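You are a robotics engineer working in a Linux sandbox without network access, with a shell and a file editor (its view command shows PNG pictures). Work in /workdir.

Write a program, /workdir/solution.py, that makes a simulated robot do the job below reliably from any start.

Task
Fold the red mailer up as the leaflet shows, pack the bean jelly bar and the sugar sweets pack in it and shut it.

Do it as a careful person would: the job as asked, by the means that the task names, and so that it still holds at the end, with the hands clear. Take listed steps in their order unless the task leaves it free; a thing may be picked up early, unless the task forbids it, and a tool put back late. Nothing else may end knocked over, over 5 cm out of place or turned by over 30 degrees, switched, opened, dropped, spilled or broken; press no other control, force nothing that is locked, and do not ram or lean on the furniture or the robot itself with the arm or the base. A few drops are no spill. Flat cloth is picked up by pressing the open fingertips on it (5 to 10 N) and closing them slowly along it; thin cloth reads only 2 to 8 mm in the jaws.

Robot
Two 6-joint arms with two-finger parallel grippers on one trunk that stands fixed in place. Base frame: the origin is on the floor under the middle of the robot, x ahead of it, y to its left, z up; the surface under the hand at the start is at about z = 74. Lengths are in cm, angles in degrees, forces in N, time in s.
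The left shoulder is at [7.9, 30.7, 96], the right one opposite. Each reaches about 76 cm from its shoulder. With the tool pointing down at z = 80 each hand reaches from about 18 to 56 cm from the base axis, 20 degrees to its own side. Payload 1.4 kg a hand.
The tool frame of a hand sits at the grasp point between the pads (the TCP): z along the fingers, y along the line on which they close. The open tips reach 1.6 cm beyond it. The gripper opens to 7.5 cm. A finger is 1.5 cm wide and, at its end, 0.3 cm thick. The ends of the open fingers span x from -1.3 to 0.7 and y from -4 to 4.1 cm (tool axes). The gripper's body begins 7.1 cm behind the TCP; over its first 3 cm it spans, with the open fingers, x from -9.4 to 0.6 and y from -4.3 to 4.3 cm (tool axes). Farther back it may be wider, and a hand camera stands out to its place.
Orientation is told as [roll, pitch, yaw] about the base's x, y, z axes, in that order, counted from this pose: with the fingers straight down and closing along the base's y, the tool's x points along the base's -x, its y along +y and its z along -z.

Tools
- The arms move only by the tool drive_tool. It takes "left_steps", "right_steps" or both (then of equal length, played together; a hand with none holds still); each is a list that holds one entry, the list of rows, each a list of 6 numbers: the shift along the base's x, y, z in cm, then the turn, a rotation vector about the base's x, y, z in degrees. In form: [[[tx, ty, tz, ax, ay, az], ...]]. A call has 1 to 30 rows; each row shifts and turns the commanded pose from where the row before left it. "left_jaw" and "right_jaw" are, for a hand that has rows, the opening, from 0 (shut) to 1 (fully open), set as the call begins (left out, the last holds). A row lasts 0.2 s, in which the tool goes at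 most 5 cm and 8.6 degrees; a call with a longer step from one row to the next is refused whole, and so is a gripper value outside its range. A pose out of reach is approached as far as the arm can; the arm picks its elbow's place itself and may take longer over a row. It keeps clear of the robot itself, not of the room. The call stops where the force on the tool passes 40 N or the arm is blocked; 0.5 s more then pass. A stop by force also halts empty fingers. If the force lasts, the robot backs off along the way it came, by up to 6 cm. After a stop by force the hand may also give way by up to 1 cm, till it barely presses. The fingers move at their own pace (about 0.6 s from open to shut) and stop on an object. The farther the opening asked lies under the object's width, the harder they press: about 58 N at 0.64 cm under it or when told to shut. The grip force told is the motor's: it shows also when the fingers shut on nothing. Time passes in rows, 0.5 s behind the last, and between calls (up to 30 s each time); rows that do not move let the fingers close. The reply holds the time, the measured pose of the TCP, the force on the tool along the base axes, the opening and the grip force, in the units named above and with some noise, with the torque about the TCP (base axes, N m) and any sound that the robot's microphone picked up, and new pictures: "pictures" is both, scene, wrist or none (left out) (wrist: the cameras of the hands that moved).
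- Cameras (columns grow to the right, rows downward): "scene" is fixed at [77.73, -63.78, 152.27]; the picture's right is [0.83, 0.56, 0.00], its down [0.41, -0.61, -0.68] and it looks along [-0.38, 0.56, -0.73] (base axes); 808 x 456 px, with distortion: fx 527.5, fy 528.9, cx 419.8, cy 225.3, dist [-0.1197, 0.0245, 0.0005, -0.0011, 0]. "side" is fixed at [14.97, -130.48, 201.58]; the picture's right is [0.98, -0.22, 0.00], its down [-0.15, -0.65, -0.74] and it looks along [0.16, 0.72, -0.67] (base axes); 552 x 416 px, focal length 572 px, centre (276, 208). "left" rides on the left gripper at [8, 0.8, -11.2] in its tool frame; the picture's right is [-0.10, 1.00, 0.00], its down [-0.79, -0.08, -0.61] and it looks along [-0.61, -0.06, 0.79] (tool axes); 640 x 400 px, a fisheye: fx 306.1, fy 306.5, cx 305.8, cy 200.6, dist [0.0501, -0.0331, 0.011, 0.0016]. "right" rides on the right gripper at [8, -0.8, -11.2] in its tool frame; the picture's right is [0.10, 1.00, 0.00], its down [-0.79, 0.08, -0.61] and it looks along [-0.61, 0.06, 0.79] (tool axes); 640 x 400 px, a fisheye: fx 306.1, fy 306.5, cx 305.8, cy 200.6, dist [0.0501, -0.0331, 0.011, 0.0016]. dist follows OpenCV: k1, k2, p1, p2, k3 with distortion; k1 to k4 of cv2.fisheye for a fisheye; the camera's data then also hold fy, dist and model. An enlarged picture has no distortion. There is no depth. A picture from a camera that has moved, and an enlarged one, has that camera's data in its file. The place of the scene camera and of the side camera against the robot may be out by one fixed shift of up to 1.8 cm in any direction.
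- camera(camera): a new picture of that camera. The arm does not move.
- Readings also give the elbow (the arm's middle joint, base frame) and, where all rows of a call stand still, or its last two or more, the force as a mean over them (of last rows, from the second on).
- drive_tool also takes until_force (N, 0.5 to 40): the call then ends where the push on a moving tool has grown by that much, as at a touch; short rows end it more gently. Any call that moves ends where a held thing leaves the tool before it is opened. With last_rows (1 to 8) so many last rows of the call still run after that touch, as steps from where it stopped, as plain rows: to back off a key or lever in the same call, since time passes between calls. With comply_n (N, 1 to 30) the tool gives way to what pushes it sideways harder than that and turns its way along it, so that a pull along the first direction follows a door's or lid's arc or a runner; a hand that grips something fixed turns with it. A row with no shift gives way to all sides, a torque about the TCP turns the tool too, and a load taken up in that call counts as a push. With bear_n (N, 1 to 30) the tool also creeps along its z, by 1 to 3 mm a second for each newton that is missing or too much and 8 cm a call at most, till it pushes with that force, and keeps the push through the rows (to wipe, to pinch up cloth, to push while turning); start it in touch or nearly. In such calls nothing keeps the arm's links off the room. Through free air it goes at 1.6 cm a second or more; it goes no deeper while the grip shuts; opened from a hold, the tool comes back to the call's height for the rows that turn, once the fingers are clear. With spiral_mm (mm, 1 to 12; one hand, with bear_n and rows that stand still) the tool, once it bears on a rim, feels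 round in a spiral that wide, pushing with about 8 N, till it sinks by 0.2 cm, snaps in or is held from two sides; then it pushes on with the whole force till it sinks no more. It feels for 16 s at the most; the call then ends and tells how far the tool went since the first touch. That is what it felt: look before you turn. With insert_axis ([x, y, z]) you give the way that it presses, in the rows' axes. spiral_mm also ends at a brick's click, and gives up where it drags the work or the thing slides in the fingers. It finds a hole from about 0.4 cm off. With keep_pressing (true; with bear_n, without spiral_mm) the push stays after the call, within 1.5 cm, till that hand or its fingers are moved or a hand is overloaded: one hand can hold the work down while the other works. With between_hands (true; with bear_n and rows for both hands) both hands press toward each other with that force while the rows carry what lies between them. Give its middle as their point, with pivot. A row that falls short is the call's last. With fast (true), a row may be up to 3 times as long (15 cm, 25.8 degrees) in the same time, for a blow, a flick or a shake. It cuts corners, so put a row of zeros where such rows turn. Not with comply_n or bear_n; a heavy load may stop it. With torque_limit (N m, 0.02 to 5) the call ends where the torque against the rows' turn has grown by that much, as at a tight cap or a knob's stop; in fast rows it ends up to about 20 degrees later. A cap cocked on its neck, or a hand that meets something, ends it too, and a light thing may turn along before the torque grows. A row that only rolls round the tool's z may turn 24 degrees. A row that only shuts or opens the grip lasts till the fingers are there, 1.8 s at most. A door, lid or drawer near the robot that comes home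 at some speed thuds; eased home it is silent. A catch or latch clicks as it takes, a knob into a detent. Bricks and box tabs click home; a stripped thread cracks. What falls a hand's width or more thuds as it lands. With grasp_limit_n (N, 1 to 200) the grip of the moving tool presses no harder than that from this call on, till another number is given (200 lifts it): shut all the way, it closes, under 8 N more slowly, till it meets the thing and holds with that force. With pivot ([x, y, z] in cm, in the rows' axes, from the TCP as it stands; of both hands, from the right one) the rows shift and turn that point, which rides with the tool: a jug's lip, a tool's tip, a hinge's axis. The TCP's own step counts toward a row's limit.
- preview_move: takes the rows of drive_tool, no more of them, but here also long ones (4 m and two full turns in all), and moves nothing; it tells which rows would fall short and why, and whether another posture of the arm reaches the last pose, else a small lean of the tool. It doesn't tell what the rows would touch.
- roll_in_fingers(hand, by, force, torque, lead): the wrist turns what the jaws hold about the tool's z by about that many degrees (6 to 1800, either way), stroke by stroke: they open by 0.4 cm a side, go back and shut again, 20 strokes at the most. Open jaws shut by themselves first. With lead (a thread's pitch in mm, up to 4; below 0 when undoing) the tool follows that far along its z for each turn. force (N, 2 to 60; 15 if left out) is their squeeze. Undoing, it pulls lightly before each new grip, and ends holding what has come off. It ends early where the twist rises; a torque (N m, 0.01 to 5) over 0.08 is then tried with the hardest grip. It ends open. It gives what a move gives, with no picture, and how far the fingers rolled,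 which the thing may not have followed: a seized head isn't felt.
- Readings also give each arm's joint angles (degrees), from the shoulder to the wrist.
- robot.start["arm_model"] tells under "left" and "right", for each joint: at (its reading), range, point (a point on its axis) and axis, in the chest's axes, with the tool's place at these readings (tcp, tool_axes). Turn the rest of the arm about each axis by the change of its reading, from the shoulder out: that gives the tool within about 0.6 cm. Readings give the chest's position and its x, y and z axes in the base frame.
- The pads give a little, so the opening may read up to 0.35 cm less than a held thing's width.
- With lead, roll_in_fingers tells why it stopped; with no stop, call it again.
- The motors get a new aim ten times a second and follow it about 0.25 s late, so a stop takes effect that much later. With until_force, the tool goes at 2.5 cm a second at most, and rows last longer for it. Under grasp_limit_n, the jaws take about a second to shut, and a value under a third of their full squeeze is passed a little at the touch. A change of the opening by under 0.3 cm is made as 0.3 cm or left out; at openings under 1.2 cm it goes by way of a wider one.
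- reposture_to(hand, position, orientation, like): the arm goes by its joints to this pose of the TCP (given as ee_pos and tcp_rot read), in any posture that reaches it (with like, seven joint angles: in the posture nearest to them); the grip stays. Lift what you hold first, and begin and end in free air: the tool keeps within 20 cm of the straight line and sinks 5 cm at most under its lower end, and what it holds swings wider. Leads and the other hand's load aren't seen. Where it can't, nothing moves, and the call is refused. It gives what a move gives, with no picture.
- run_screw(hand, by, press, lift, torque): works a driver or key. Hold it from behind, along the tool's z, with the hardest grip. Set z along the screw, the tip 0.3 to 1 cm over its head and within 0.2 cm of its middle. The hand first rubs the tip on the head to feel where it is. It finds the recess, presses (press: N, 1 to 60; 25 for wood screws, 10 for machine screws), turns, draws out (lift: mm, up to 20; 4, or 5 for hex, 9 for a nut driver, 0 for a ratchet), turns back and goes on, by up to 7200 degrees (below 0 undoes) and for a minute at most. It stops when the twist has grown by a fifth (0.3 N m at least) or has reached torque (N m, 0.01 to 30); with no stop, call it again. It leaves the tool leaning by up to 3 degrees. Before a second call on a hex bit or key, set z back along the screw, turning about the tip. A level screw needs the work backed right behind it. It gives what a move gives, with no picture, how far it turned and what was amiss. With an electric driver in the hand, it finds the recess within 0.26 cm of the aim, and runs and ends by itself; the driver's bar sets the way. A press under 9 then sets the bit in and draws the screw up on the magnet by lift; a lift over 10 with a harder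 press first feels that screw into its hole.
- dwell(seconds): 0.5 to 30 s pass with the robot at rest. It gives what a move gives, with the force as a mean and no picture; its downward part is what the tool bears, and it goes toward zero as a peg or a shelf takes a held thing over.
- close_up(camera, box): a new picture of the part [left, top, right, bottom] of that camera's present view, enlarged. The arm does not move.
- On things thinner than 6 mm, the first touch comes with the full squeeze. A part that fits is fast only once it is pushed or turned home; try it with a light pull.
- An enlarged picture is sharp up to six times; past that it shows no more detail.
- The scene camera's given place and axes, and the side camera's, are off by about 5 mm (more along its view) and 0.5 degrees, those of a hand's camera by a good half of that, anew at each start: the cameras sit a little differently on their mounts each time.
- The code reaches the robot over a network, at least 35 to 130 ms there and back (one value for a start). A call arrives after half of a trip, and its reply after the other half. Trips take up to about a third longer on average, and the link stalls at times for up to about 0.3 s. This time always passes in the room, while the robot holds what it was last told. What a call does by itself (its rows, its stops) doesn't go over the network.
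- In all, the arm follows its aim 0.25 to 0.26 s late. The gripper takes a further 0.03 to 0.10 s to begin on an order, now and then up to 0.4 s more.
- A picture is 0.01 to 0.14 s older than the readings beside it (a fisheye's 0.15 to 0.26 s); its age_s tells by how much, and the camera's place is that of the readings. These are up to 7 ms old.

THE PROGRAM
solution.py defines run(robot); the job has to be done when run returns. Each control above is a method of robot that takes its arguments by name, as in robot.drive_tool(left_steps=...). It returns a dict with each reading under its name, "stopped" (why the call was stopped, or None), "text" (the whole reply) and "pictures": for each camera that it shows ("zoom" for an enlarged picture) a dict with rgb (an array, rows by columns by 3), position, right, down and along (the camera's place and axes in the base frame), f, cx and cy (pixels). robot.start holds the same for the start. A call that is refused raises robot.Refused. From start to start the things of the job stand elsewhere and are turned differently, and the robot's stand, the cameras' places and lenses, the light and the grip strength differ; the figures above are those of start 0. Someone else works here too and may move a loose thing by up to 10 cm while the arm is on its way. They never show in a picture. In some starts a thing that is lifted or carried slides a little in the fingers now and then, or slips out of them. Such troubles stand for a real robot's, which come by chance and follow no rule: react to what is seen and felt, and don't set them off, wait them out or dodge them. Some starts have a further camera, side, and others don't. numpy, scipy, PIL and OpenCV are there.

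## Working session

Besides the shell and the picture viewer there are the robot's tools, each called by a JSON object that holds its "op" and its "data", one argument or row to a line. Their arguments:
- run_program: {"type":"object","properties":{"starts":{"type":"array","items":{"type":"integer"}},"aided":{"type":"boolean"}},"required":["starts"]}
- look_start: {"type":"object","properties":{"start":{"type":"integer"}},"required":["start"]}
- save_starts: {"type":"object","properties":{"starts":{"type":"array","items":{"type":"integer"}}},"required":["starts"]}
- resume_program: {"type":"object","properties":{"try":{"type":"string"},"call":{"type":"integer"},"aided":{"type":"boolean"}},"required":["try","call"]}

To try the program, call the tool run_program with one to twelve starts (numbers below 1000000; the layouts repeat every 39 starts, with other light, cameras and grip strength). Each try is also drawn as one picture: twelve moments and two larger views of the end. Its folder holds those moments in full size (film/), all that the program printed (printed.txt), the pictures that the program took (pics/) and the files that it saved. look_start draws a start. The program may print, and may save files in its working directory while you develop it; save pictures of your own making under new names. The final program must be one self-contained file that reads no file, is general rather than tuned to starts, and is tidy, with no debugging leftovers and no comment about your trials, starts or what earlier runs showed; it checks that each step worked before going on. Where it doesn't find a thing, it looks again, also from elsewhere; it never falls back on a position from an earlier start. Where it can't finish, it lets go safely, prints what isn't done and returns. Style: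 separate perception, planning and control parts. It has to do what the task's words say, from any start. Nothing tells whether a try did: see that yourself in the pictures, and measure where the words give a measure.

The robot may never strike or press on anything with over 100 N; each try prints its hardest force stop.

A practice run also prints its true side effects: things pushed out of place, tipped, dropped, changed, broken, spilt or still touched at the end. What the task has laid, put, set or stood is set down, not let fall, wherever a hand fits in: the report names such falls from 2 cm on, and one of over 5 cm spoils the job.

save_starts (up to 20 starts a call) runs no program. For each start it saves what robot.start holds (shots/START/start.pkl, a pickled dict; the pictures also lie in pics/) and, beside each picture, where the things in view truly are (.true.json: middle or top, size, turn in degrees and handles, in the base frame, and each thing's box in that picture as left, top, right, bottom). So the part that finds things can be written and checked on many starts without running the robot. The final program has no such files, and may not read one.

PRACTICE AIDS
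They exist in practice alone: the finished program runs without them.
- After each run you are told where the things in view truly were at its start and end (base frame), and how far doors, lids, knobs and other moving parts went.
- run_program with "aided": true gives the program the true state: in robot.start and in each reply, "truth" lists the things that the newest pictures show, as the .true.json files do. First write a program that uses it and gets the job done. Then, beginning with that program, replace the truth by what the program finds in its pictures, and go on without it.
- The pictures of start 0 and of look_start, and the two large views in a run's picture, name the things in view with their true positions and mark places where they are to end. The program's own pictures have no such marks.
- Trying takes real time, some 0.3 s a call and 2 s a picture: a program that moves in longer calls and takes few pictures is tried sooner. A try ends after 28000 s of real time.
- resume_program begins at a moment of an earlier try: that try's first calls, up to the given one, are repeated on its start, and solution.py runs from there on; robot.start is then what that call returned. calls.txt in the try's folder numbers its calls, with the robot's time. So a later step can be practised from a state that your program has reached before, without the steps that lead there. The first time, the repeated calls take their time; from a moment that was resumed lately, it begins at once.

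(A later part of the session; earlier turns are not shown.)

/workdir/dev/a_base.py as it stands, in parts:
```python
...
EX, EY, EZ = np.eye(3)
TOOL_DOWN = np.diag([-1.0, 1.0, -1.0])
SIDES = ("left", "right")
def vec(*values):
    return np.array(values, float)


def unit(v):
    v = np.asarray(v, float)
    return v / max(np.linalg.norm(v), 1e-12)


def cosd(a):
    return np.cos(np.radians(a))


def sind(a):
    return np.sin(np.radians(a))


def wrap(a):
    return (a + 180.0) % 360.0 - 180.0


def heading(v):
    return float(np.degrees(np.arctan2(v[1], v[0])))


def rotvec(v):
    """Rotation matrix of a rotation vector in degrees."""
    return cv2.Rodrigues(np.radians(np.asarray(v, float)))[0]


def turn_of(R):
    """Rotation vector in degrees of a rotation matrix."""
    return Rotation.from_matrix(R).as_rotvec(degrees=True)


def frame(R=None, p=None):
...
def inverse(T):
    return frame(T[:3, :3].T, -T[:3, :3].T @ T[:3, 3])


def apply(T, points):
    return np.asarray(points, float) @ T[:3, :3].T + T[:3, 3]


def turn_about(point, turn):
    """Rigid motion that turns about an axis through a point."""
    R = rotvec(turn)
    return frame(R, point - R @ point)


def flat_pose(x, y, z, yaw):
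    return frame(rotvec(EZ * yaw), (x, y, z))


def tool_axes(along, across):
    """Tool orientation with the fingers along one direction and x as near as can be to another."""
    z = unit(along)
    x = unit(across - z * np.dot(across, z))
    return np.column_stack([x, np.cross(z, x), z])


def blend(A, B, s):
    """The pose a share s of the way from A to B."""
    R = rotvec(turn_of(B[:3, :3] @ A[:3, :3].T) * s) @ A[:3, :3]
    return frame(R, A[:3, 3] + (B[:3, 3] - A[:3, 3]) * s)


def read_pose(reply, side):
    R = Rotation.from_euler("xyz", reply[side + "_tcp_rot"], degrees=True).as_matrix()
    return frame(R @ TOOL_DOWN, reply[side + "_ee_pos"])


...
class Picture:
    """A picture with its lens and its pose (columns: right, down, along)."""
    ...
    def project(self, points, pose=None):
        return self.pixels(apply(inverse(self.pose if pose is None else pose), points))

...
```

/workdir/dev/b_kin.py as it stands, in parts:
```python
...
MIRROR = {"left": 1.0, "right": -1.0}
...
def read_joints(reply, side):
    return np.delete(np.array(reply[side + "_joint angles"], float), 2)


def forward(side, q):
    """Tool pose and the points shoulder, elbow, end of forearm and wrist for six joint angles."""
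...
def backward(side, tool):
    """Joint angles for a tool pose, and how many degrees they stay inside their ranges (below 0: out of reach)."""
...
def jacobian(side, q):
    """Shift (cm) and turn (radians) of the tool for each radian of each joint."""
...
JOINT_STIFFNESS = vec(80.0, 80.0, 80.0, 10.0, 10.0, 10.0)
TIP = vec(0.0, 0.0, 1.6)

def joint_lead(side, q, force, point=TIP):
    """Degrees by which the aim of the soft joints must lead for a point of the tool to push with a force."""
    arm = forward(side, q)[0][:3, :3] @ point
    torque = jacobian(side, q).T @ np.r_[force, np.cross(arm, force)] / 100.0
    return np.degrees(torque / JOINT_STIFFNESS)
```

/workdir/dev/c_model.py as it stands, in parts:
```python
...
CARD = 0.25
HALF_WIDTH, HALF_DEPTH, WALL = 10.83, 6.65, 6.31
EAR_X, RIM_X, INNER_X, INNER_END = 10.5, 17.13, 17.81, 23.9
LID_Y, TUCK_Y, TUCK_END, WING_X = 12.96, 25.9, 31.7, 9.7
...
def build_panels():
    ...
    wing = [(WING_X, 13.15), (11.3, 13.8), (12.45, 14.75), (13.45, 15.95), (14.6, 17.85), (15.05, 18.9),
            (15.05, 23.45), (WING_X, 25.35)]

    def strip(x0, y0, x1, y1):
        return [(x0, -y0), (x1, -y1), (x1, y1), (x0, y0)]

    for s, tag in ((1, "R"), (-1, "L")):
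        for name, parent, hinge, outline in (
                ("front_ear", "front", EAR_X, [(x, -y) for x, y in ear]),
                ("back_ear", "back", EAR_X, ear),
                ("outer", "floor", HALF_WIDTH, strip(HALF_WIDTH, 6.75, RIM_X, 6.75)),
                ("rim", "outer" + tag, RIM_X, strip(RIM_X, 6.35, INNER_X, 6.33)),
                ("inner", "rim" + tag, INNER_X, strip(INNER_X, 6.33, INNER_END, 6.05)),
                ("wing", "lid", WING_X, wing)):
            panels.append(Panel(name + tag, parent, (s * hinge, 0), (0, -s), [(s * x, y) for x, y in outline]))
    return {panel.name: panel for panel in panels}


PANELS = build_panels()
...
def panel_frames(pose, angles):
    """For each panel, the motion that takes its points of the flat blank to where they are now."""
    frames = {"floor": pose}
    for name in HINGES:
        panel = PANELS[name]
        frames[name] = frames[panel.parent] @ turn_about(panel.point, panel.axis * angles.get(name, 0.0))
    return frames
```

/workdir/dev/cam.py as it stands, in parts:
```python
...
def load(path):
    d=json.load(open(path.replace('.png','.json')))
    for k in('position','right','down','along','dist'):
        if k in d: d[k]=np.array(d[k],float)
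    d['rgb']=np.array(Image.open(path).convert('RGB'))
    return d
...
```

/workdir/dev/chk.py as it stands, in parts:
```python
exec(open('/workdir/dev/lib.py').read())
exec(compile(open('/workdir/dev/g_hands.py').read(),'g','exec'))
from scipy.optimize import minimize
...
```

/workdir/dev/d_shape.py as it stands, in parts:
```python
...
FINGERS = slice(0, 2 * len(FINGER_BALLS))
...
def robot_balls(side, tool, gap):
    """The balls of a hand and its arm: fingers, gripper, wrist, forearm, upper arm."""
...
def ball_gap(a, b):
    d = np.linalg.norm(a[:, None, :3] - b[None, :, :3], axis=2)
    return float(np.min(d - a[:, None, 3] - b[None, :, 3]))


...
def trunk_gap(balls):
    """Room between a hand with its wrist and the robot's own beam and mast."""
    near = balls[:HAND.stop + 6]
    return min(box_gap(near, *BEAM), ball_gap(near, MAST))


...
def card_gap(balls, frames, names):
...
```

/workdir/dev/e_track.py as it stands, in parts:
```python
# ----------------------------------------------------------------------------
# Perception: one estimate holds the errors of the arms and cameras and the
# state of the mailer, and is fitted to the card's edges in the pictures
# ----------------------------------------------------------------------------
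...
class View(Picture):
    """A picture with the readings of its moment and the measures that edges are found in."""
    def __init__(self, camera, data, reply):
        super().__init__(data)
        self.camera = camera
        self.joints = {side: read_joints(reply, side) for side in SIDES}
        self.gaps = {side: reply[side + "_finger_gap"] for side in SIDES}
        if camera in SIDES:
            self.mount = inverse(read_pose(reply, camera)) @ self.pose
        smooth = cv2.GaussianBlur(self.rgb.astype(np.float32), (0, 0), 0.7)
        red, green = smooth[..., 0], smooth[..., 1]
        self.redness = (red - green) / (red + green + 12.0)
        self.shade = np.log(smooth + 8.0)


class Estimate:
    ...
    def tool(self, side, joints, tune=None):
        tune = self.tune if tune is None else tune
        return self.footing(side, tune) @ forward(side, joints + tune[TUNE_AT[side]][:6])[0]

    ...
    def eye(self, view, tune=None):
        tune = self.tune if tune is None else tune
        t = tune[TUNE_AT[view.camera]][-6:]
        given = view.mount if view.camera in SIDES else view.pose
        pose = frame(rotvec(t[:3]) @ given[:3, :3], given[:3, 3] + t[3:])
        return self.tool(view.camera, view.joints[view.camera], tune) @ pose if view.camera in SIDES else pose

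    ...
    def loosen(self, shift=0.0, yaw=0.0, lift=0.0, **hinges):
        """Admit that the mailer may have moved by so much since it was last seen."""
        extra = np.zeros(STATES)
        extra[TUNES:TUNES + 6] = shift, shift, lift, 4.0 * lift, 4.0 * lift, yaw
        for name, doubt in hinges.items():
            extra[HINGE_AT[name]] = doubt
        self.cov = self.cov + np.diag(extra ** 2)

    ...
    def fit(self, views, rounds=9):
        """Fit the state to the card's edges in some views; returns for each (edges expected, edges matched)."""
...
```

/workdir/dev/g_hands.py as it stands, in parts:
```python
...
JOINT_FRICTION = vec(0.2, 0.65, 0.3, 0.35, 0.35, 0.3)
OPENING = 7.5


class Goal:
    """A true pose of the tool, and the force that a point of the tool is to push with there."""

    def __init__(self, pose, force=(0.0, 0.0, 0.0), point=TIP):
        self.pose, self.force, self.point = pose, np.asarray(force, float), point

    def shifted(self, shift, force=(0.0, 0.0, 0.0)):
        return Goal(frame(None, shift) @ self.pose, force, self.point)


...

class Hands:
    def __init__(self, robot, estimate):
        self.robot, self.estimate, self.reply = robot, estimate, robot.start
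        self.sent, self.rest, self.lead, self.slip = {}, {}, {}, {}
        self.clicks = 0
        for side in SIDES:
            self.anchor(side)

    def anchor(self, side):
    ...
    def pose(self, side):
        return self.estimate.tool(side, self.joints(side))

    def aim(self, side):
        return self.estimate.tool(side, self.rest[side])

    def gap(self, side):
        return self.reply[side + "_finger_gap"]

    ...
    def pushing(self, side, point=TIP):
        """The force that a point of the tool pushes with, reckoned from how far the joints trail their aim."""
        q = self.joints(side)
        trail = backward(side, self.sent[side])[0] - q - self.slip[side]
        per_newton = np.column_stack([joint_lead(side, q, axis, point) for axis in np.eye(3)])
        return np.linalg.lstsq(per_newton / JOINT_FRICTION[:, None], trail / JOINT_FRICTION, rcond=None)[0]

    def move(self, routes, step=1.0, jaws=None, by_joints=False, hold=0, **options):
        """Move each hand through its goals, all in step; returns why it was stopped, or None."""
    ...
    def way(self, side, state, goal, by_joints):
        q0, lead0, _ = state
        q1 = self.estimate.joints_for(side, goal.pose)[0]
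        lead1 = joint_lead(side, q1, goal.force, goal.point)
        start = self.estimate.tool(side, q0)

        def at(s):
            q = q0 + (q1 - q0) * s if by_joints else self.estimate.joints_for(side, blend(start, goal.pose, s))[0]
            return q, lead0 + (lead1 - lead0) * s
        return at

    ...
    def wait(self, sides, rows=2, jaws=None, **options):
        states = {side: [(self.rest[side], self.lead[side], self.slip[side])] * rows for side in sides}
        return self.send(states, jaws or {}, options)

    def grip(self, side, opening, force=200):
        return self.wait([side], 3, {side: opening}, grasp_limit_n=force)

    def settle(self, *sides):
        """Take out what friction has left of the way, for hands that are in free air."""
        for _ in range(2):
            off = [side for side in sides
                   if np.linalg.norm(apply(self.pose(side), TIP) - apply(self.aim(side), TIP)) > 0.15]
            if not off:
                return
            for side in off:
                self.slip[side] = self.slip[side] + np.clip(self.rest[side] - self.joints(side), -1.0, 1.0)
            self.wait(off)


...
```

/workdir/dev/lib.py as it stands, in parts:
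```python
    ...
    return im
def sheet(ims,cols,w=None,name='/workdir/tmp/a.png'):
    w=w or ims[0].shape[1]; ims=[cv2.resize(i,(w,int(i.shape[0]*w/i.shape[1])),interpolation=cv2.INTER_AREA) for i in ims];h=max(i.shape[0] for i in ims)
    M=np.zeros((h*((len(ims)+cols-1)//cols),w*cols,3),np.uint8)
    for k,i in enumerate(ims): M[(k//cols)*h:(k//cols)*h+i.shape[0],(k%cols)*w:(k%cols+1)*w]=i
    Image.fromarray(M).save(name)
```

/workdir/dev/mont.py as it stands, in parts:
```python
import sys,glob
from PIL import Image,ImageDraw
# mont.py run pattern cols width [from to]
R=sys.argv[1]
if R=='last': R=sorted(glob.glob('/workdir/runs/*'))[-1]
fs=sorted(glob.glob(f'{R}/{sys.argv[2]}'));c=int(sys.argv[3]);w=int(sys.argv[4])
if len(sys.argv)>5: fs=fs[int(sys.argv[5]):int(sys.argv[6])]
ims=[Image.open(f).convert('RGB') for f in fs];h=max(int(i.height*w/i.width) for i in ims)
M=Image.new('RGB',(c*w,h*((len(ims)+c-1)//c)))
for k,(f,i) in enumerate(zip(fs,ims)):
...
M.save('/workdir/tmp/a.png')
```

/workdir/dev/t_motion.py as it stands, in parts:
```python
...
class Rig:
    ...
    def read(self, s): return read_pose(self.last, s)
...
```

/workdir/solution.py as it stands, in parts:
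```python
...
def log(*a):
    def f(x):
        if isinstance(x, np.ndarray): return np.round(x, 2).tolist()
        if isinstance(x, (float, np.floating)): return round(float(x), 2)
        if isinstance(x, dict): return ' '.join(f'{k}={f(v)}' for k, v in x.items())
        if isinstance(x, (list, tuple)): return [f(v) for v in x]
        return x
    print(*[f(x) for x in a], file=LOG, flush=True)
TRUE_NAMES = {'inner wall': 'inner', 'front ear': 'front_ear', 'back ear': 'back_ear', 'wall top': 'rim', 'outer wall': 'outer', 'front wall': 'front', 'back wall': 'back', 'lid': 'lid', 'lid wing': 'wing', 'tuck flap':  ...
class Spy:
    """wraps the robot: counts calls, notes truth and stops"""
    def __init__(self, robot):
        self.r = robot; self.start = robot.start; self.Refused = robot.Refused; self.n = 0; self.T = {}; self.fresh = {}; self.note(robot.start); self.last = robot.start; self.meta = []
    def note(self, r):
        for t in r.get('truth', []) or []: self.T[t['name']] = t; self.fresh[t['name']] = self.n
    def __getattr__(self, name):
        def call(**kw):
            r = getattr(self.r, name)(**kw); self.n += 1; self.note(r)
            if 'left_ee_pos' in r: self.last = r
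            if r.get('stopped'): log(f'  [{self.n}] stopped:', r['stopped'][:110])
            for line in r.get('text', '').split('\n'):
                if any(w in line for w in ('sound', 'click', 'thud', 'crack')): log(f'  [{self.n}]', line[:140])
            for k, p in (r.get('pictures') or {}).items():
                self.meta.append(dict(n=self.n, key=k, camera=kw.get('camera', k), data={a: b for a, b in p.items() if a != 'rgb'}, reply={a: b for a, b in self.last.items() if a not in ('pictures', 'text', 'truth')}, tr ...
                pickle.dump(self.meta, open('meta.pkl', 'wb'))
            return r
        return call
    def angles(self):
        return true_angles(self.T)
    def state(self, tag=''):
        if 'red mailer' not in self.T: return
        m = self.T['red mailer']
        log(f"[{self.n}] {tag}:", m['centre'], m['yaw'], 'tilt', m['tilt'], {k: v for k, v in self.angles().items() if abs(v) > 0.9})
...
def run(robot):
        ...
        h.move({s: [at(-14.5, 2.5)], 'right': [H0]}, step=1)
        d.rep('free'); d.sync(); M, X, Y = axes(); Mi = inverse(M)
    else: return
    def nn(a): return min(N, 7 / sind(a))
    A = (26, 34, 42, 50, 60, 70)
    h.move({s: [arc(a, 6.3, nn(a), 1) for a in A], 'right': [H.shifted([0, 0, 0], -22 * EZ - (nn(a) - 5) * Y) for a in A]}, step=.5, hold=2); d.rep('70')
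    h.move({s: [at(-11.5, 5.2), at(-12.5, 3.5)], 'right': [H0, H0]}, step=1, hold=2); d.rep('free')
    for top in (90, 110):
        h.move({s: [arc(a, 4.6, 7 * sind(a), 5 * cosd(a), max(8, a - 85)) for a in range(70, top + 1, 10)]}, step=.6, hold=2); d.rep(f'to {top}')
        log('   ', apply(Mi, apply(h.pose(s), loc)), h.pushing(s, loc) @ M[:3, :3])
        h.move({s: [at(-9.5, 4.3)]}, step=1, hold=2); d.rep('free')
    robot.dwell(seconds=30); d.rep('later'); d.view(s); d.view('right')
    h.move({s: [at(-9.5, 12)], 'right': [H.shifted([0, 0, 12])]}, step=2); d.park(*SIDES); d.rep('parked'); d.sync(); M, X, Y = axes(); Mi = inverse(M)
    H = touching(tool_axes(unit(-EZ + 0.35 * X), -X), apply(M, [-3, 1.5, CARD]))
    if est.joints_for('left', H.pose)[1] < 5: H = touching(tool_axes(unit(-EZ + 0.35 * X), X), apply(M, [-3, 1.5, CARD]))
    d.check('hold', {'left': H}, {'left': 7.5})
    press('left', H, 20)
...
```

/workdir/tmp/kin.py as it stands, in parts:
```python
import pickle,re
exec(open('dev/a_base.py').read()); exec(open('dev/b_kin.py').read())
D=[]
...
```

```bash
cd /workdir/dev; python3 - <<'E'
s=open('b_kin.py').read()
s=s[:s.index('def joint_lead')]+'''def joint_lead(side, q, force, point=TIP, moment=(0.0, 0.0, 0.0)):
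    """Degrees by which the aim of the soft joints must lead for a point of the tool to give a force and a moment."""
    arm = forward(side, q)[0][:3, :3] @ point
    torque = jacobian(side, q).T @ np.r_[force, np.cross(arm, force) + moment] / 100.0
    return np.degrees(torque / JOINT_STIFFNESS)
'''
open('b_kin.py','w').write(s)
s=open('g_hands.py').read()
a=s.index('class Goal');b=s.index('class Hands')
s=s[:a]+s[b:]
s=s.replace('OPENING = 7.5\n','').replace('joint_lead(side, q1, goal.force, goal.point)','joint_lead(side, q1, goal.force, goal.point, goal.moment)')
s=s.replace('''    def settle(self, *sides):
        """Take out what friction has left of the way, for hands that are in free air."""
        for _ in range(2):''','''    def settle(self, *sides, tries=2):
        """Take out what friction or a load has left of the way."""
        for _ in range(tries):''')
open('g_hands.py','w').write(s)
E
cat > f_plan.py <<'E'


# ----------------------------------------------------------------------------
# Planning: the hands' routes for each fold. They are written for the right
# hand in the mailer's frame and mirrored for the left one. Moments are in N cm.
# ----------------------------------------------------------------------------
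OPENING = 7.5
GRASP = vec(0.0, 0.0, 0.0)
BALL, BALL_RADIUS = vec(0.0, 0.0, 1.15), 0.45
OUTER_PAD = vec(0.0, OPENING / 2, 1.6)
NOTHING = (0.0, 0.0, 0.0)
FRONTWARD = (0.0, -1.0, 0.0)
SPRING_BACK = 21.0
YIELD = {"front": 44.0, "back": 44.0, "lid": 40.0, "tuck": 38.0, "side": 28.0, "wing": 25.0, "ear": 12.0}
OTHER = {"left": "right", "right": "left"}
TAG = {"left": "L", "right": "R"}


class Goal:
    """A true pose of the tool, and the force and moment that a point of the tool is to give there."""

    def __init__(self, pose, force=NOTHING, point=TIP, moment=NOTHING):
        self.pose, self.point = pose, point
        self.force, self.moment = np.asarray(force, float), np.asarray(moment, float)

    def shifted(self, shift):
        return Goal(frame(None, shift) @ self.pose, point=self.point)

    def drawn_back(self, distance):
        return self.shifted(-distance * self.pose[:3, 2])

    def giving(self, force=NOTHING, moment=NOTHING, point=None):
        return Goal(self.pose, force, self.point if point is None else point, moment)


class Stage:
    """The frame of the mailer or of one of its panels, with x towards one hand's own side."""

    def __init__(self, pose, side):
        self.sign = -MIRROR[side]
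        self.axes, self.origin = pose[:3, :3] * [self.sign, 1.0, 1.0], pose[:3, 3]

    def goal(self, place, along, camera, point=TIP, force=NOTHING):
        """The goal that brings a point of the tool to a place, with its fingers and its camera in given directions."""
        R = tool_axes(self.axes @ along, self.axes @ camera)
        point = point * [1.0, self.sign, 1.0]
        return Goal(frame(R, self.origin + self.axes @ place - R @ point), self.axes @ force, point)


def lid_down_pose(pose, angle):
    """The mailer's pose when its floor is turned up by an angle about the back crease."""
    back = PANELS["back"]
    return pose @ turn_about(back.point, -back.axis * angle)


def hold_on_back_wall(pose, side):
    return Stage(pose, side).goal((4.0, 12.0, CARD), (-0.8, -0.68, -1.0), (1.0, -0.14, 0.0))


def hold_on_floor(pose, side):
    return Stage(pose, side).goal((4.5, -1.0, CARD), (-0.45, 0.4, -1.0), FRONTWARD)


def edge_lift(stage, edge, hinge, length, strength, squeeze, last):
    """
    Route on which the outer pad of the open hand presses on the table, slides against a free edge and takes it up
    by friction. edge(angle, radius, lean, inward force, upward force) gives the goals.
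    """
    route = [edge(0, length + 1.2, 8, 0, -6), edge(0, length, 8, 2, -6), edge(0, length, 8, squeeze + 1.5, -5)]
    for angle in (0, 5, 10, 16, 22, 30, 40):
        needed = strength / length * min(angle / SPRING_BACK, 1.0) + 0.3
        inward = min(squeeze, 1.15 * strength / length / max(sind(angle), 0.01))
        route.append(edge(angle, length, 8, inward, max((needed - inward * sind(angle)) / cosd(angle), 0.0) + 1.0))
    needed = strength / (length - 1.5)
    for angle, lean, inset in ((50, 18, 0.7), (62, 32, 1.5), (last, 40, 1.5)):
        route.append(edge(angle, length - inset, lean, needed * sind(angle), needed * cosd(angle)))
    return route


def floor_lift(pose, side, squeeze, last=75):
    stage = Stage(pose, side)

    def edge(angle, radius, lean, inward, upward):
        place = (2.6, HALF_DEPTH - radius * cosd(angle), radius * sind(angle))
        return stage.goal(place, (0.0, sind(lean), -cosd(lean)), EX, OUTER_PAD, (0.0, inward, upward))
    return edge_lift(stage, edge, HALF_DEPTH, HALF_DEPTH + LID_Y, YIELD["back"], squeeze, last)


def floor_push(pose, side, angle, loaded=True):
    """The outer finger on the front wall while the floor stands at an angle on the back crease."""
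    frames = panel_frames(lid_down_pose(pose, angle), {"front": 5.0 * loaded})
    place = apply(inverse(pose) @ frames["front"], (2.6, -11.3, 0.0))
    force = YIELD["back"] / 18.0 * loaded * vec(0.0, sind(angle), cosd(angle))
    return Stage(pose, side).goal(place, (0.0, 1.0, -1.0), EX, OUTER_PAD + [0.0, 0.3, 0.0], force)


def front_grip(frames, side):
    return Stage(frames["front"], side).goal((3.2, -10.9, CARD / 2), EY, EX, GRASP)


def front_swing(pose, side, floor, front, loaded=True):
    """The grip on the front wall, with the floor at an angle on the back crease and the front crease bent."""
    frames = panel_frames(lid_down_pose(pose, floor), {"front": front})
    goal = front_grip(frames, side)
    foot = apply(inverse(goal.pose) @ pose, PANELS["back"].point)
    bearing = YIELD["front"] / (2 * HALF_DEPTH * cosd(floor)) if loaded else 0.0
    return goal.giving(-bearing * EZ, point=foot)


def ear_push(pose, side, wall, angle, loaded=True):
    """The shut fingertips on an ear that stands at an angle to its upright wall."""
    towards = 1.0 if wall == "back" else -1.0
    out, normal = vec(cosd(angle), -towards * sind(angle), 0.0), vec(-sind(angle), -towards * cosd(angle), 0.0)
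    place = vec(EAR_X, towards * HALF_DEPTH, 3.2) + 4.9 * out - (BALL_RADIUS + CARD / 2) * normal
    share = np.clip(angle / 108.0, 0.0, 1.0)
    if wall == "back":
        along, camera = (-0.8, -0.4 + 0.9 * share, -1.0), (-0.77, -0.64, 0.0)
    else:
        along, camera = (-0.6, 0.3 - 0.1 * share, -1.0), (-0.77, -0.64, 0.0)
    return Stage(pose, side).goal(place, along, camera, BALL, YIELD["ear"] / 4.9 * loaded * normal)


def side_lift(pose, side, squeeze, last=70):
    stage = Stage(pose, side)

    def edge(angle, radius, lean, inward, upward):
        place = (HALF_WIDTH + radius * cosd(angle), -1.0, radius * sind(angle))
        along = (-sind(lean), 0.3 * angle / last, -cosd(lean))
        return stage.goal(place, along, FRONTWARD, OUTER_PAD, (-inward, 0.0, upward))
    return edge_lift(stage, edge, HALF_WIDTH, INNER_END - HALF_WIDTH, YIELD["side"], squeeze, last)


def side_face(outer, rim, inner, distance):
    """A point on the inner wall's pushed face and the way into that face, in the right hand's stage."""
    frames = panel_frames(np.eye(4), {"outerR": outer, "rimR": rim, "innerR": inner})
    return apply(frames["innerR"], (INNER_X + distance, -1.0, 0.0)), frames["innerR"][:3, 2]


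def side_push(pose, side, outer, rim, inner, force, off=0.0):
    place, normal = side_face(outer, rim, inner, 4.2)
    lean = np.interp(outer + rim + inner, (60.0, 130.0, 220.0), (55.0, 40.0, 5.0))
    return Stage(pose, side).goal(place - (BALL_RADIUS + off) * normal, (-sind(lean), 0.4 * cosd(lean), -cosd(lean)),
                                  FRONTWARD, BALL, force * normal)
E
cat > t_dev.py <<'E'


# dev-only helpers
import pickle, os
LOG = open('log.txt', 'a')
def log(*a):
    def f(x):
        if isinstance(x, np.ndarray): return np.round(x, 2).tolist()
        if isinstance(x, (float, np.floating)): return round(float(x), 2)
        if isinstance(x, dict): return ' '.join(f'{k}={f(v)}' for k, v in x.items())
        if isinstance(x, (list, tuple)): return [f(v) for v in x]
        return x
    print(*[f(x) for x in a], file=LOG, flush=True)
TRUE_NAMES = {'inner wall': 'inner', 'front ear': 'front_ear', 'back ear': 'back_ear', 'wall top': 'rim', 'outer wall': 'outer', 'front wall': 'front', 'back wall': 'back', 'lid': 'lid', 'lid wing': 'wing', 'tuck flap': 'tuck'}
def short(n):
    w = n.split()[2:]; tag = {'left': 'L', 'right': 'R'}.get(w[0], '')
    return TRUE_NAMES[' '.join(w[1:] if tag else w)] + tag
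class Spy:
    """wraps the robot: counts calls, notes truth and stops"""
    def __init__(self, robot):
        self.r = robot; self.start = robot.start; self.Refused = robot.Refused; self.n = 0; self.T = {}; self.fresh = {}; self.note(robot.start); self.last = robot.start; self.meta = []
    def note(self, r):
        for t in r.get('truth', []) or []:
            if r.get('pictures') or t['name'] not in self.T: self.T[t['name']] = t; self.fresh[t['name']] = self.n
    def __getattr__(self, name):
        def call(**kw):
            r = getattr(self.r, name)(**kw); self.n += 1; self.note(r)
            if 'left_ee_pos' in r: self.last = r
            if r.get('stopped'): log(f'  [{self.n}] stopped:', r['stopped'][:110])
            for line in r.get('text', '').split('\n'):
                if any(w in line for w in ('sound', 'click', 'thud', 'crack')): log(f'  [{self.n}]', line[:140])
            for k, p in (r.get('pictures') or {}).items():
                self.meta.append(dict(n=self.n, key=k, camera=kw.get('camera', k), data={a: b for a, b in p.items() if a != 'rgb'}, reply={a: b for a, b in self.last.items() if a not in ('pictures', 'text', 'truth')}, truth=dict(self.T), fresh=dict(self.fresh)))
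                pickle.dump(self.meta, open('meta.pkl', 'wb'))
            return r
        return call
def true_angles(T):
    return {short(n): t['now'] for n, t in T.items() if 'now' in t and n.startswith('red mailer')}
PIVOT_Y = {'back_ear': 9.86, 'front_ear': -9.86, 'wing': 19.35}
def true_pose(T, fresh=None):
    F = panel_frames(np.eye(4), true_angles(T)); A, B = [], []; newest = max(fresh.values()) if fresh else 0
    for n, t in T.items():
        if 'now' in t and (not fresh or fresh[n] == newest) and short(n)[:5] in ('front', 'back', 'outer', 'back_', 'lid'):
            p = PANELS[short(n)]; c = p.point + EY * PIVOT_Y.get(p.name[:-1], 0)
            for d in (-5, 5): A.append(apply(F[p.name], c + d * p.axis)); B.append(vec(*t['pivot']) + d * vec(*t['axis']))
    if len(A) < 4: m = T['red mailer']; return flat_pose(*m['centre'][:2], 74.0, m['yaw'])
    A, B = np.array(A), np.array(B); R = Rotation.align_vectors(B - B.mean(0), A - A.mean(0))[0].as_matrix()
    P = frame(R, B.mean(0) - R @ A.mean(0))
    return flat_pose(P[0, 3], P[1, 3], 74.0, heading(R[:, 0])) if R[2, 2] > cosd(1.5) else P
def describe(P): return [P[0, 3], P[1, 3], P[2, 3], heading(P[:3, 0]) + 90, np.degrees(np.arccos(min(1, P[2, 2])))]

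def facing(yaw=0, lean=0, lean_dir=0):
    return rotvec(-lean * vec(-sind(lean_dir), cosd(lean_dir), 0)) @ rotvec(EZ * yaw) @ TOOL_DOWN

class Dev:
    def __init__(self, robot, saved=None):
        self.robot = Spy(robot); self.est = Estimate(); self.hands = Hands(self.robot, self.est)
        if saved:
            S = pickle.load(open(saved, 'rb')); self.est.__dict__.update(S['est']); self.hands.__dict__.update(S['hands'])
            self.robot.T, self.robot.fresh, self.robot.n = S['T'], S['fresh'], S['n']; self.fixed = {c: Picture(p) for c, p in S['pics'].items()}; self.pics = S['pics']
            return
        self.est.pose = true_pose(self.robot.T); self.est.loosen(.05, .5)
        self.pics = {c: p for c, p in robot.start['pictures'].items() if c in ('scene', 'side')}
        self.fixed = {c: Picture(p) for c, p in self.pics.items()}
        self.est.fit([View(c, robot.start['pictures'][c], robot.start) for c in self.fixed])
    def save(self, tag):
        self.hands.wait(SIDES, 1)
        pickle.dump(dict(est=self.est.__dict__, hands={k: v for k, v in self.hands.__dict__.items() if k not in ('robot', 'estimate', 'reply')}, T=self.robot.T, fresh=self.robot.fresh, n=self.robot.n, pics=self.pics), open(tag + '.pkl', 'wb'))
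        log('SAVED', tag, 'call', self.robot.n)
    def view(self, c):
        return View(c, self.robot.camera(camera=c)['pictures'][c], self.hands.reply)
    def zoom(self, local, size, cam='scene'):
        pic = self.fixed[cam]; centre = apply(self.est.pose, local)
        u = pic.project(centre); w = size * pic.focal[0] / np.linalg.norm(pic.pose[:3, 3] - centre); h = w * pic.height / pic.width
        b = [max(0, u[0] - w / 2), max(0, u[1] - h / 2), min(pic.width, u[0] + w / 2), min(pic.height, u[1] + h / 2)]
        return View(cam, self.robot.close_up(camera=cam, box=[int(v) for v in b])['pictures']['zoom'], self.hands.reply)
    def rep(self, tag, cam=None, local=(0, 2, 7), size=62):
        self.zoom(local, size, cam or self.cam)
        if getattr(self.robot.r, 'fake', 0) is True: return
        R = self.robot; before = dict(self.est.angles)
        self.est.pose = true_pose(R.T, R.fresh); self.est.angles.update(true_angles(R.T))
        log(f'[{R.n}] {tag}:', np.round(describe(self.est.pose), 1), {k: v for k, v in self.est.angles.items() if abs(v - getattr(self, 'told', {}).get(k, 0)) > 1.4})
        self.told = {k: v if abs(v - getattr(self, 'told', {}).get(k, 0)) > 1.4 else getattr(self, 'told', {}).get(k, 0) for k, v in self.est.angles.items()}
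    cam = 'scene'
    def where(self, side, point=TIP, M=None):
        M = self.est.pose if M is None else M
        return apply(inverse(M), apply(self.hands.pose(side), point)), self.hands.pushing(side, point) @ M[:3, :3]
    def park(self, *sides):
        self.hands.move({s: Goal(frame(facing(-20 * MIRROR[s]), vec(30, 32 * MIRROR[s], 97))) for s in sides}, step=4, by_joints=True)
    def calibrate(self):
        self.park(*SIDES)
        for s in SIDES:
            m = MIRROR[s]
            for p, yaw, lean, ld in (((28, 14, 90), -30, 0, 0), ((35, 8, 87), -100, 20, -90), ((42, 10, 88), -75, 35, -10), ((38, 2, 86), 20, 30, -60), ((30, 5, 85), 30, 10, 60), ((30, 20, 86), -40, 25, -120)):
                G = frame(facing(yaw * m, lean, ld * m), vec(p[0], p[1] * m, p[2]))
                self.hands.move({s: Goal(G)}, step=4, by_joints=True, hold=2)
                self.est.fit([self.view(s)])
            self.park(s)
    def approach(self, side, goal, gap, way=None):
        """come in from above and outside, and stop just short of a goal"""
        way = way or [goal.shifted([0, 0, 9]), goal.shifted([0, 0, .7])]
        self.hands.move({side: way[0]}, step=4, by_joints=True, jaws={side: gap})
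        self.hands.move({side: way[1:]}, step=2, hold=1); self.hands.settle(side)
    def press(self, side, goal, force=22):
        self.approach(side, goal, 0.0)
        self.hands.move({side: [goal, goal.giving(-force * EZ)]}, step=.8, hold=1)
    def leave(self, side, *shifts):
        g = Goal(self.hands.aim(side)); route = [g]
        for s in shifts or ([0, 0, 10],): route.append(route[-1].shifted(s))
        self.hands.move({side: route}, step=2); self.park(side)
    def drag(self, target):
        h = self.hands
        for _ in range(5):
            P = self.est.pose; turn = wrap(heading(target[:3, 0]) - heading(P[:3, 0])); shift = target[:3, 3] - P[:3, 3]
            if abs(turn) < 4 and np.linalg.norm(shift) < 1.5: return
            turn = np.clip(turn, -60, 60)
            def spots(u): return {s: P[:3, 3] + u * shift + 9 * MIRROR[s] * (rotvec(EZ * turn * (u - .5)) @ EY) + CARD * EZ for s in SIDES}
            def goals(u, down, pull):
                return {s: Stage(flat_pose(*spots(u)[s], -90), s).goal(NOTHING, (-.35, .2, -1), FRONTWARD).giving(pull * unit(spots(u + .01)[s] - spots(u)[s]) - down * EZ) for s in SIDES}
            G = goals(0, 0, 0)
            h.move({s: G[s].shifted([0, 0, 8]) for s in SIDES}, step=4, by_joints=True, jaws=dict.fromkeys(SIDES, 0.0))
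            h.move({s: G[s].shifted([0, 0, .7]) for s in SIDES}, step=2, hold=1); h.settle(*SIDES)
            legs = [G, goals(0, 5, 0)] + [goals(u, 5, 2) for u in np.linspace(0, 1, 7)]
            h.move({s: [g[s] for g in legs] for s in SIDES}, step=1.2, hold=2)
            h.move({s: [Goal(h.pose(s), -5 * EZ), Goal(h.pose(s)), Goal(h.pose(s)).shifted([0, 0, 8])] for s in SIDES}, step=2)
            self.est.pose = flat_pose(*(P[:3, 3] + shift), heading(P[:3, 0]) + turn); self.rep('dragged')
E
cat > mk.sh <<'E'
#!/bin/bash
cd /workdir/dev; cat a_base.py b_kin.py c_model.py d_shape.py e_track.py f_plan.py g_hands.py t_dev.py "$@" > ../solution.py; python3 -m py_compile ../solution.py
E
cat > x2.py <<'E'
def walls(d, cx=36):
    h, est = d.hands, d.est; s = 'right'
    d.drag(flat_pose(cx, -10, 74, -55)); d.park(*SIDES); d.save('flat')
    M = est.pose
    d.press('left', hold_on_back_wall(M, 'left')); d.rep('held'); M = est.pose
    for squeeze in (5.5, 7):
        route = floor_lift(M, s, squeeze)
        d.approach(s, route[0], 7.5)
        h.move({s: route[:3]}, step=.5, hold=1); log(' push', d.where(s, route[0].point, M))
        h.move({s: route[3:8]}, step=.6, hold=1); log(' up', d.where(s, route[0].point, M))
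        est.angles['back'] = 22; d.rep('22')
        if est.angles['back'] > 12: break
        h.move({s: route[0].shifted([0, 0, 8])}, step=1)
    else: return False
    h.move({s: route[8:]}, step=.9, hold=1); d.rep('75'); log('   ', d.where(s, route[0].point, M))
    for top in (95, 110):
        h.move({s: [floor_push(M, s, a) for a in np.linspace(80, top, 4)]}, step=1.2, hold=2); h.settle(s); est.pose = lid_down_pose(M, top); est.angles['back'] = top; d.rep(f'to {top}'); log('   ', d.where(s, route[0].point, M))
        h.move({s: [floor_push(M, s, a, False) for a in np.linspace(top - 8, top - 36, 4)]}, step=1.2, hold=2); est.pose = lid_down_pose(M, top - 21); est.angles['back'] = top - 21; d.rep('free')
    G = front_grip(est.frames(), s); a0 = est.angles['back']
    h.move({s: [Goal(h.aim(s)).shifted([0, 0, 4]), G.drawn_back(5.5)]}, step=2)
    h.grip(s, 4.5); h.move({s: G}, step=1.5, hold=1); h.settle(s); h.grip(s, 0, 40); d.rep('gripped'); log('  gap', h.gap(s))
    d.leave('left', M[:3, :3] @ vec(-4, 5, 3), M[:3, :3] @ vec(-8, 3, 6))
    N = flat_pose(cx + 1, 0, 74, -120)
    route = [front_swing(frame(None, .6 * EZ) @ blend(M, N, u), s, a0 + (52 - a0) * u, 0, False) for u in (0, .25, .5, .75, 1)]
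    h.move({s: route}, step=2, hold=1); est.pose = lid_down_pose(N, 52); d.rep('turned')
    route = [front_swing(N, s, 52, 0, False)] + [front_swing(N, s, 52 * (1 - u), 100 * u + 10) for u in (.1, .25, .5, .75, 1)]
    h.move({s: route}, step=1.2, hold=2); est.pose = N; est.angles['front'] = 110; d.rep('front 110'); log('   ', turn_of(h.pose(s)[:3, :3] @ h.aim(s)[:3, :3].T) @ N[:3, :3], (h.pose(s) - h.aim(s))[:3, 3])
    K = flat_pose(cx + 1, 0, 74, -90)
    h.move({s: [front_swing(blend(N, K, u), s, 0, 89, False) for u in (0, .5, 1)]}, step=1.5, hold=2); est.pose = K; est.angles['front'] = 89
    h.grip(s, 3); h.move({s: Goal(h.aim(s)).shifted([0, 0, 7])}, step=2); d.park(s); d.rep('walls')
    d.save('walls'); return True
def run(robot):
    d = Dev(robot); d.calibrate(); walls(d)
E
cat > ../tmp/dry.py <<'E'
# dry run of solution.py against a fake robot that follows its commands (catches crashes, shows the clearances)
import sys,os,pickle,glob,json,gc
os.chdir('/workdir/tmp'); open('log.txt','w').close()
exec(compile(open('/workdir/solution.py').read(),'solution','exec'))
class Fake:
    fake=True
    class Refused(Exception): pass
    def __init__(s,n):
        s.start=pickle.load(open(f'/workdir/shots/{n}/start.pkl','rb'));T={};s.n=0;s.est=None
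        for f in glob.glob(f'/workdir/shots/{n}/pics/*.true.json'):
            for t in json.load(open(f))['things']: T[t['name']]=t
        s.start['truth']=list(T.values());s.P={x:read_pose(s.start,x) for x in SIDES};s.g={x:7.5 for x in SIDES};s.rows=0
    def reply(s,**k):
        r=dict(stopped=None,text='',t=0,**k);s.n+=1
        for x in SIDES:
            r[x+'_ee_pos']=s.P[x][:3,3];r[x+'_tcp_rot']=Rotation.from_matrix(s.P[x][:3,:3]@TOOL_DOWN.T).as_euler('xyz',degrees=True)
            r[x+'_joint angles']=np.insert(backward(x,s.P[x])[0],2,0);r[x+'_finger_gap']=s.g[x]
        return r
    def drive_tool(s,**k):
        H=sys._getframe(2).f_locals['self'];est=H.estimate;bad={}
        if s.n==0: s.P={x:s.P[x] for x in SIDES}
        n=max(len(k.get(x+'_steps',[[]])[0]) for x in SIDES);s.rows+=n
        for x in SIDES:
            if x+'_jaw' in k: s.g[x]=7.5*k[x+'_jaw']
        F=est.frames();free=not any(np.any(H.lead[x]) for x in SIDES if x+'_steps' in k)
        for i in range(n):
            B={}
            for x in SIDES:
                if x+'_steps' in k:
                    row=k[x+'_steps'][0][i]
                    assert np.linalg.norm(row[:3])<5 and np.linalg.norm(row[3:])<8.6,row
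                    s.P[x]=frame(rotvec(row[3:])@s.P[x][:3,:3],s.P[x][:3,3]+row[:3])
                B[x]=robot_balls(x,est.tool(x,backward(x,s.P[x])[0]) if x+'_steps' in k else H.aim(x),s.g[x])
                if x+'_steps' in k:
                    m={'slack':backward(x,s.P[x])[1]/4,'trunk':trunk_gap(B[x])}
                    if free: m['card']=card_gap(B[x][FINGERS.stop:],F,PANELS)
                    for a,v in m.items(): bad[x[0]+a]=min(v,bad.get(x[0]+a,9))
            bad['hands']=min(bad.get('hands',9),ball_gap(B['left'],B['right'])/2)
        bad={a:round(v,1) for a,v in bad.items() if v<1.2}
        if bad:
            f=sys._getframe(3);w=[]
            while f and f.f_code.co_name!='<module>': w.append(f'{f.f_code.co_name}:{f.f_lineno}');f=f.f_back
            print(s.n,bad,w[:4])
        for x in SIDES:
            if x+'_steps' in k and not np.any(H.lead[x]): pass
        r=s.reply()
        for x in SIDES:
            T=forward(x,H.rest[x])[0];r[x+'_ee_pos']=T[:3,3];r[x+'_tcp_rot']=Rotation.from_matrix(T[:3,:3]@TOOL_DOWN.T).as_euler('xyz',degrees=True)
        return r
    def dwell(s,**k): return s.reply()
    def pic(s,c):
        p=dict(s.start['pictures'][c]);p['rgb']=p['rgb']*0
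        if c in SIDES:
            C=s.P[c]@inverse(read_pose(s.start,c))@Picture(p).pose;p.update(right=C[:3,0],down=C[:3,1],along=C[:3,2],position=C[:3,3])
        return p
    def camera(s,camera): return s.reply(pictures={camera:s.pic(camera)})
    def close_up(s,camera,box): return s.reply(pictures={'zoom':s.pic(camera)})
if len(sys.argv)>2: exec(sys.argv[2])
fk=Fake(int(sys.argv[1]));run(fk);print('calls',fk.n,'rows',fk.rows)
E
./mk.sh x2.py; python3 ../tmp/dry.py 0
```

```text
53 {'rslack': 1.2} ['move:829', 'walls:1037', 'run:1050']
54 {'rslack': 1.2} ['wait:873', 'grip:876', 'walls:1038', 'run:1050']
58 {'lcard': -1.6} ['move:829', 'leave:1001', 'walls:1039', 'run:1050']
60 {'rcard': 1.0} ['move:829', 'walls:1042', 'run:1050']
calls 70 rows 493
```

```bash
cd /workdir/dev; sed -i 's/M\[:3, :3\] @ vec(-8, 3, 6))/M[:3, :3] @ vec(-8, 0, 14))/' x2.py; ./mk.sh x2.py; python3 ../tmp/dry.py 0
```

```text
53 {'rslack': 1.2} ['move:829', 'walls:1037', 'run:1050']
54 {'rslack': 1.2} ['wait:873', 'grip:876', 'walls:1038', 'run:1050']
58 {'lcard': -1.6} ['move:829', 'leave:1001', 'walls:1039', 'run:1050']
60 {'rcard': 1.0} ['move:829', 'walls:1042', 'run:1050']
calls 70 rows 496
```

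{"op": "run_program", "data": {
  "starts": [0],
  "aided": true
}}

```text
start 0: the program ran to its end; ended at 178 s after 104 calls; force stops 0; side effects: none; picture: runs/018_start0/film.png
truly, at the start (base frame, cm): red mailer middle [33.7, -12.4, 74.1], turned -80.0 degrees; bean jelly bar middle [48.9, 19.3, 74.9], turned 72.0 degrees; red mailer inside top [34.1, -12.3, 74.3], turned -80.0 degrees; sugar sweets pack middle [55.3, -33.0, 74.9], turned 94.0 degrees; red mailer right inner wall middle [37.3, -33.0, 74.1], turned to 0.0 degrees (shut 90.0, open 0.0); red mailer right front ear middle [26.5, -27.4, 74.1], turned to -0.0 degrees (shut 90.0, open 0.0); red mailer right wall top middle [36.7, -29.6, 74.1], turned to 0.0 degrees (shut 90.0, open 0.0); red mailer right outer wall middle [36.1, -26.2, 74.1], turned to 0.0 degrees (shut 90.0, open 0.0); red mailer left inner wall middle [30.0, 8.2, 74.1], turned to 0.0 degrees (shut 90.0, open 0.0); red mailer left wall top middle [30.6, 4.8, 74.1], turned to 0.0 degrees (shut 90.0, open 0.0); red mailer right back ear middle [45.5, -24.0, 74.1], turned to 0.0 degrees (shut 90.0, open 0.0); red mailer left outer wall middle [31.2, 1.4, 74.1], turned to 0.0 degrees (shut 90.0, open 0.0); red mailer left back ear middle [40.9, 2.5, 74.1], turned to 0.0 degrees (shut 90.0, open 0.0); red mailer front wall middle [24.0, -14.1, 74.1], turned to 0.0 degrees (shut 90.0, open 0.0)
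truly, at the end (base frame, cm): red mailer middle [35.1, -10.1, 74.6], turned -69.0 degrees; bean jelly bar middle [48.9, 19.3, 74.9], turned 72.0 degrees; red mailer inside top [35.4, -9.9, 74.7], turned -69.0 degrees; sugar sweets pack middle [55.3, -33.0, 74.9], turned 94.0 degrees; red mailer left inner wall middle [27.6, 9.5, 74.6], turned to -0.0 degrees (shut 90.0, open 0.0); red mailer left wall top middle [28.8, 6.3, 74.6], turned to -0.0 degrees (shut 90.0, open 0.0); red mailer left back ear middle [39.3, 6.0, 74.2], turned to 0.1 degrees (shut 90.0, open 0.0); red mailer left outer wall middle [30.1, 3.0, 74.6], turned to 0.1 degrees (shut 90.0, open 0.0); red mailer right outer wall middle [40.0, -23.2, 74.6], turned to 0.0 degrees (shut 90.0, open 0.0); red mailer right wall top middle [41.3, -26.4, 74.6], turned to -0.0 degrees (shut 90.0, open 0.0); red mailer left lid wing middle [49.1, 8.2, 74.2], turned to 0.1 degrees (shut 90.0, open 0.0); red mailer right inner wall middle [42.5, -29.6, 74.6], turned to -0.0 degrees (shut 90.0, open 0.0); red mailer right front ear middle [30.8, -26.1, 75.2], turned to -0.0 degrees (shut 90.0, open 0.0); red mailer right back ear middle [48.9, -19.2, 74.2], turned to 0.0 degrees (shut 90.0, open 0.0); red mailer front wall middle [25.9, -13.6, 75.2], turned to 0.6 degrees (shut 90.0, open 0.0); red mailer back wall middle [44.2, -6.6, 74.2], turned to 3.6 degrees (shut 90.0, open 0.0)
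truly, parts that move: red mailer right inner wall turns from 90 (shut) to 0 (open) degrees: 0 at the start, 0 to 0 on the way, -0 at the end; red mailer right front ear turns from 90 (shut) to 0 (open) degrees: -0 at the start, -0 to -0 on the way, -0 at the end; red mailer right wall top turns from 90 (shut) to 0 (open) degrees: 0 at the start, 0 to 0 on the way, -0 at the end; red mailer right outer wall turns from 90 (shut) to 0 (open) degrees: 0 at the start, 0 to 0 on the way, 0 at the end; red mailer left inner wall turns from 90 (shut) to 0 (open) degrees: 0 at the start, 0 to 0 on the way, -0 at the end; red mailer left wall top turns from 90 (shut) to 0 (open) degrees: 0 at the start, 0 to 0 on the way, -0 at the end; red mailer right back ear turns from 90 (shut) to 0 (open) degrees: 0 at the start, 0 to 0 on the way, 0 at the end; red mailer left outer wall turns from 90 (shut) to 0 (open) degrees: 0 at the start, 0 to 0.1 on the way, 0.1 at the end
```

```bash
cd /workdir; cat runs/018*/log.txt; python3 dev/mont.py last 'pics/*zoom.png' 4 400
```

```text
[34] dragged: [34.7, -10.5, 74.0, 17.4, 0.0] 
[40] dragged: [34.9, -10.3, 74.0, 19.2, 0.0] 
[45] dragged: [35.0, -10.1, 74.0, 20.3, 0.0] 
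[51] dragged: [35.1, -10.1, 74.0, 20.7, 0.0] 
[58] dragged: [35.1, -10.1, 74.0, 20.8, 0.0] 
SAVED flat call 60
[64] held: [35.1, -10.1, 74.0, 20.8, 0.0] 
 push [[2.25, -12.75, -0.15], [0.68, 6.9, -4.9]]
 up [[2.42, -11.33, 7.5], [0.19, 5.37, 3.06]]
[71] 22: [35.5, -9.9, 76.5, 20.8, 21.1] front=5.1 back=20.6
[73] 75: [35.1, -10.1, 74.5, 20.9, 3.6] front=0.6 back=3.6
    [[2.61, 3.29, 18.55], [-0.57, -0.58, 1.47]]
[77] to 95: [35.1, -10.1, 74.5, 20.9, 3.6] 
    [[2.47, 9.27, 18.51], [-0.05, 0.87, 0.59]]
[79] free: [35.1, -10.1, 74.5, 20.9, 3.6] 
[83] to 110: [35.1, -10.1, 74.5, 20.9, 3.6] 
    [[2.52, 13.53, 17.07], [0.04, 1.66, -0.39]]
[85] free: [35.1, -10.1, 74.5, 20.9, 3.6] 
[92] gripped: [35.0, -10.1, 74.5, 20.9, 3.6] 
  gap 0.0
[96] turned: [35.0, -10.1, 74.5, 20.9, 3.5] 
[98] front 110: [35.0, -10.1, 74.5, 20.9, 3.5] 
    [36.05, 4.61, 5.37] [7.18, 0.48, 17.57]
[103] walls: [35.1, -10.1, 74.5, 20.9, 3.4] 
SAVED walls call 104
```

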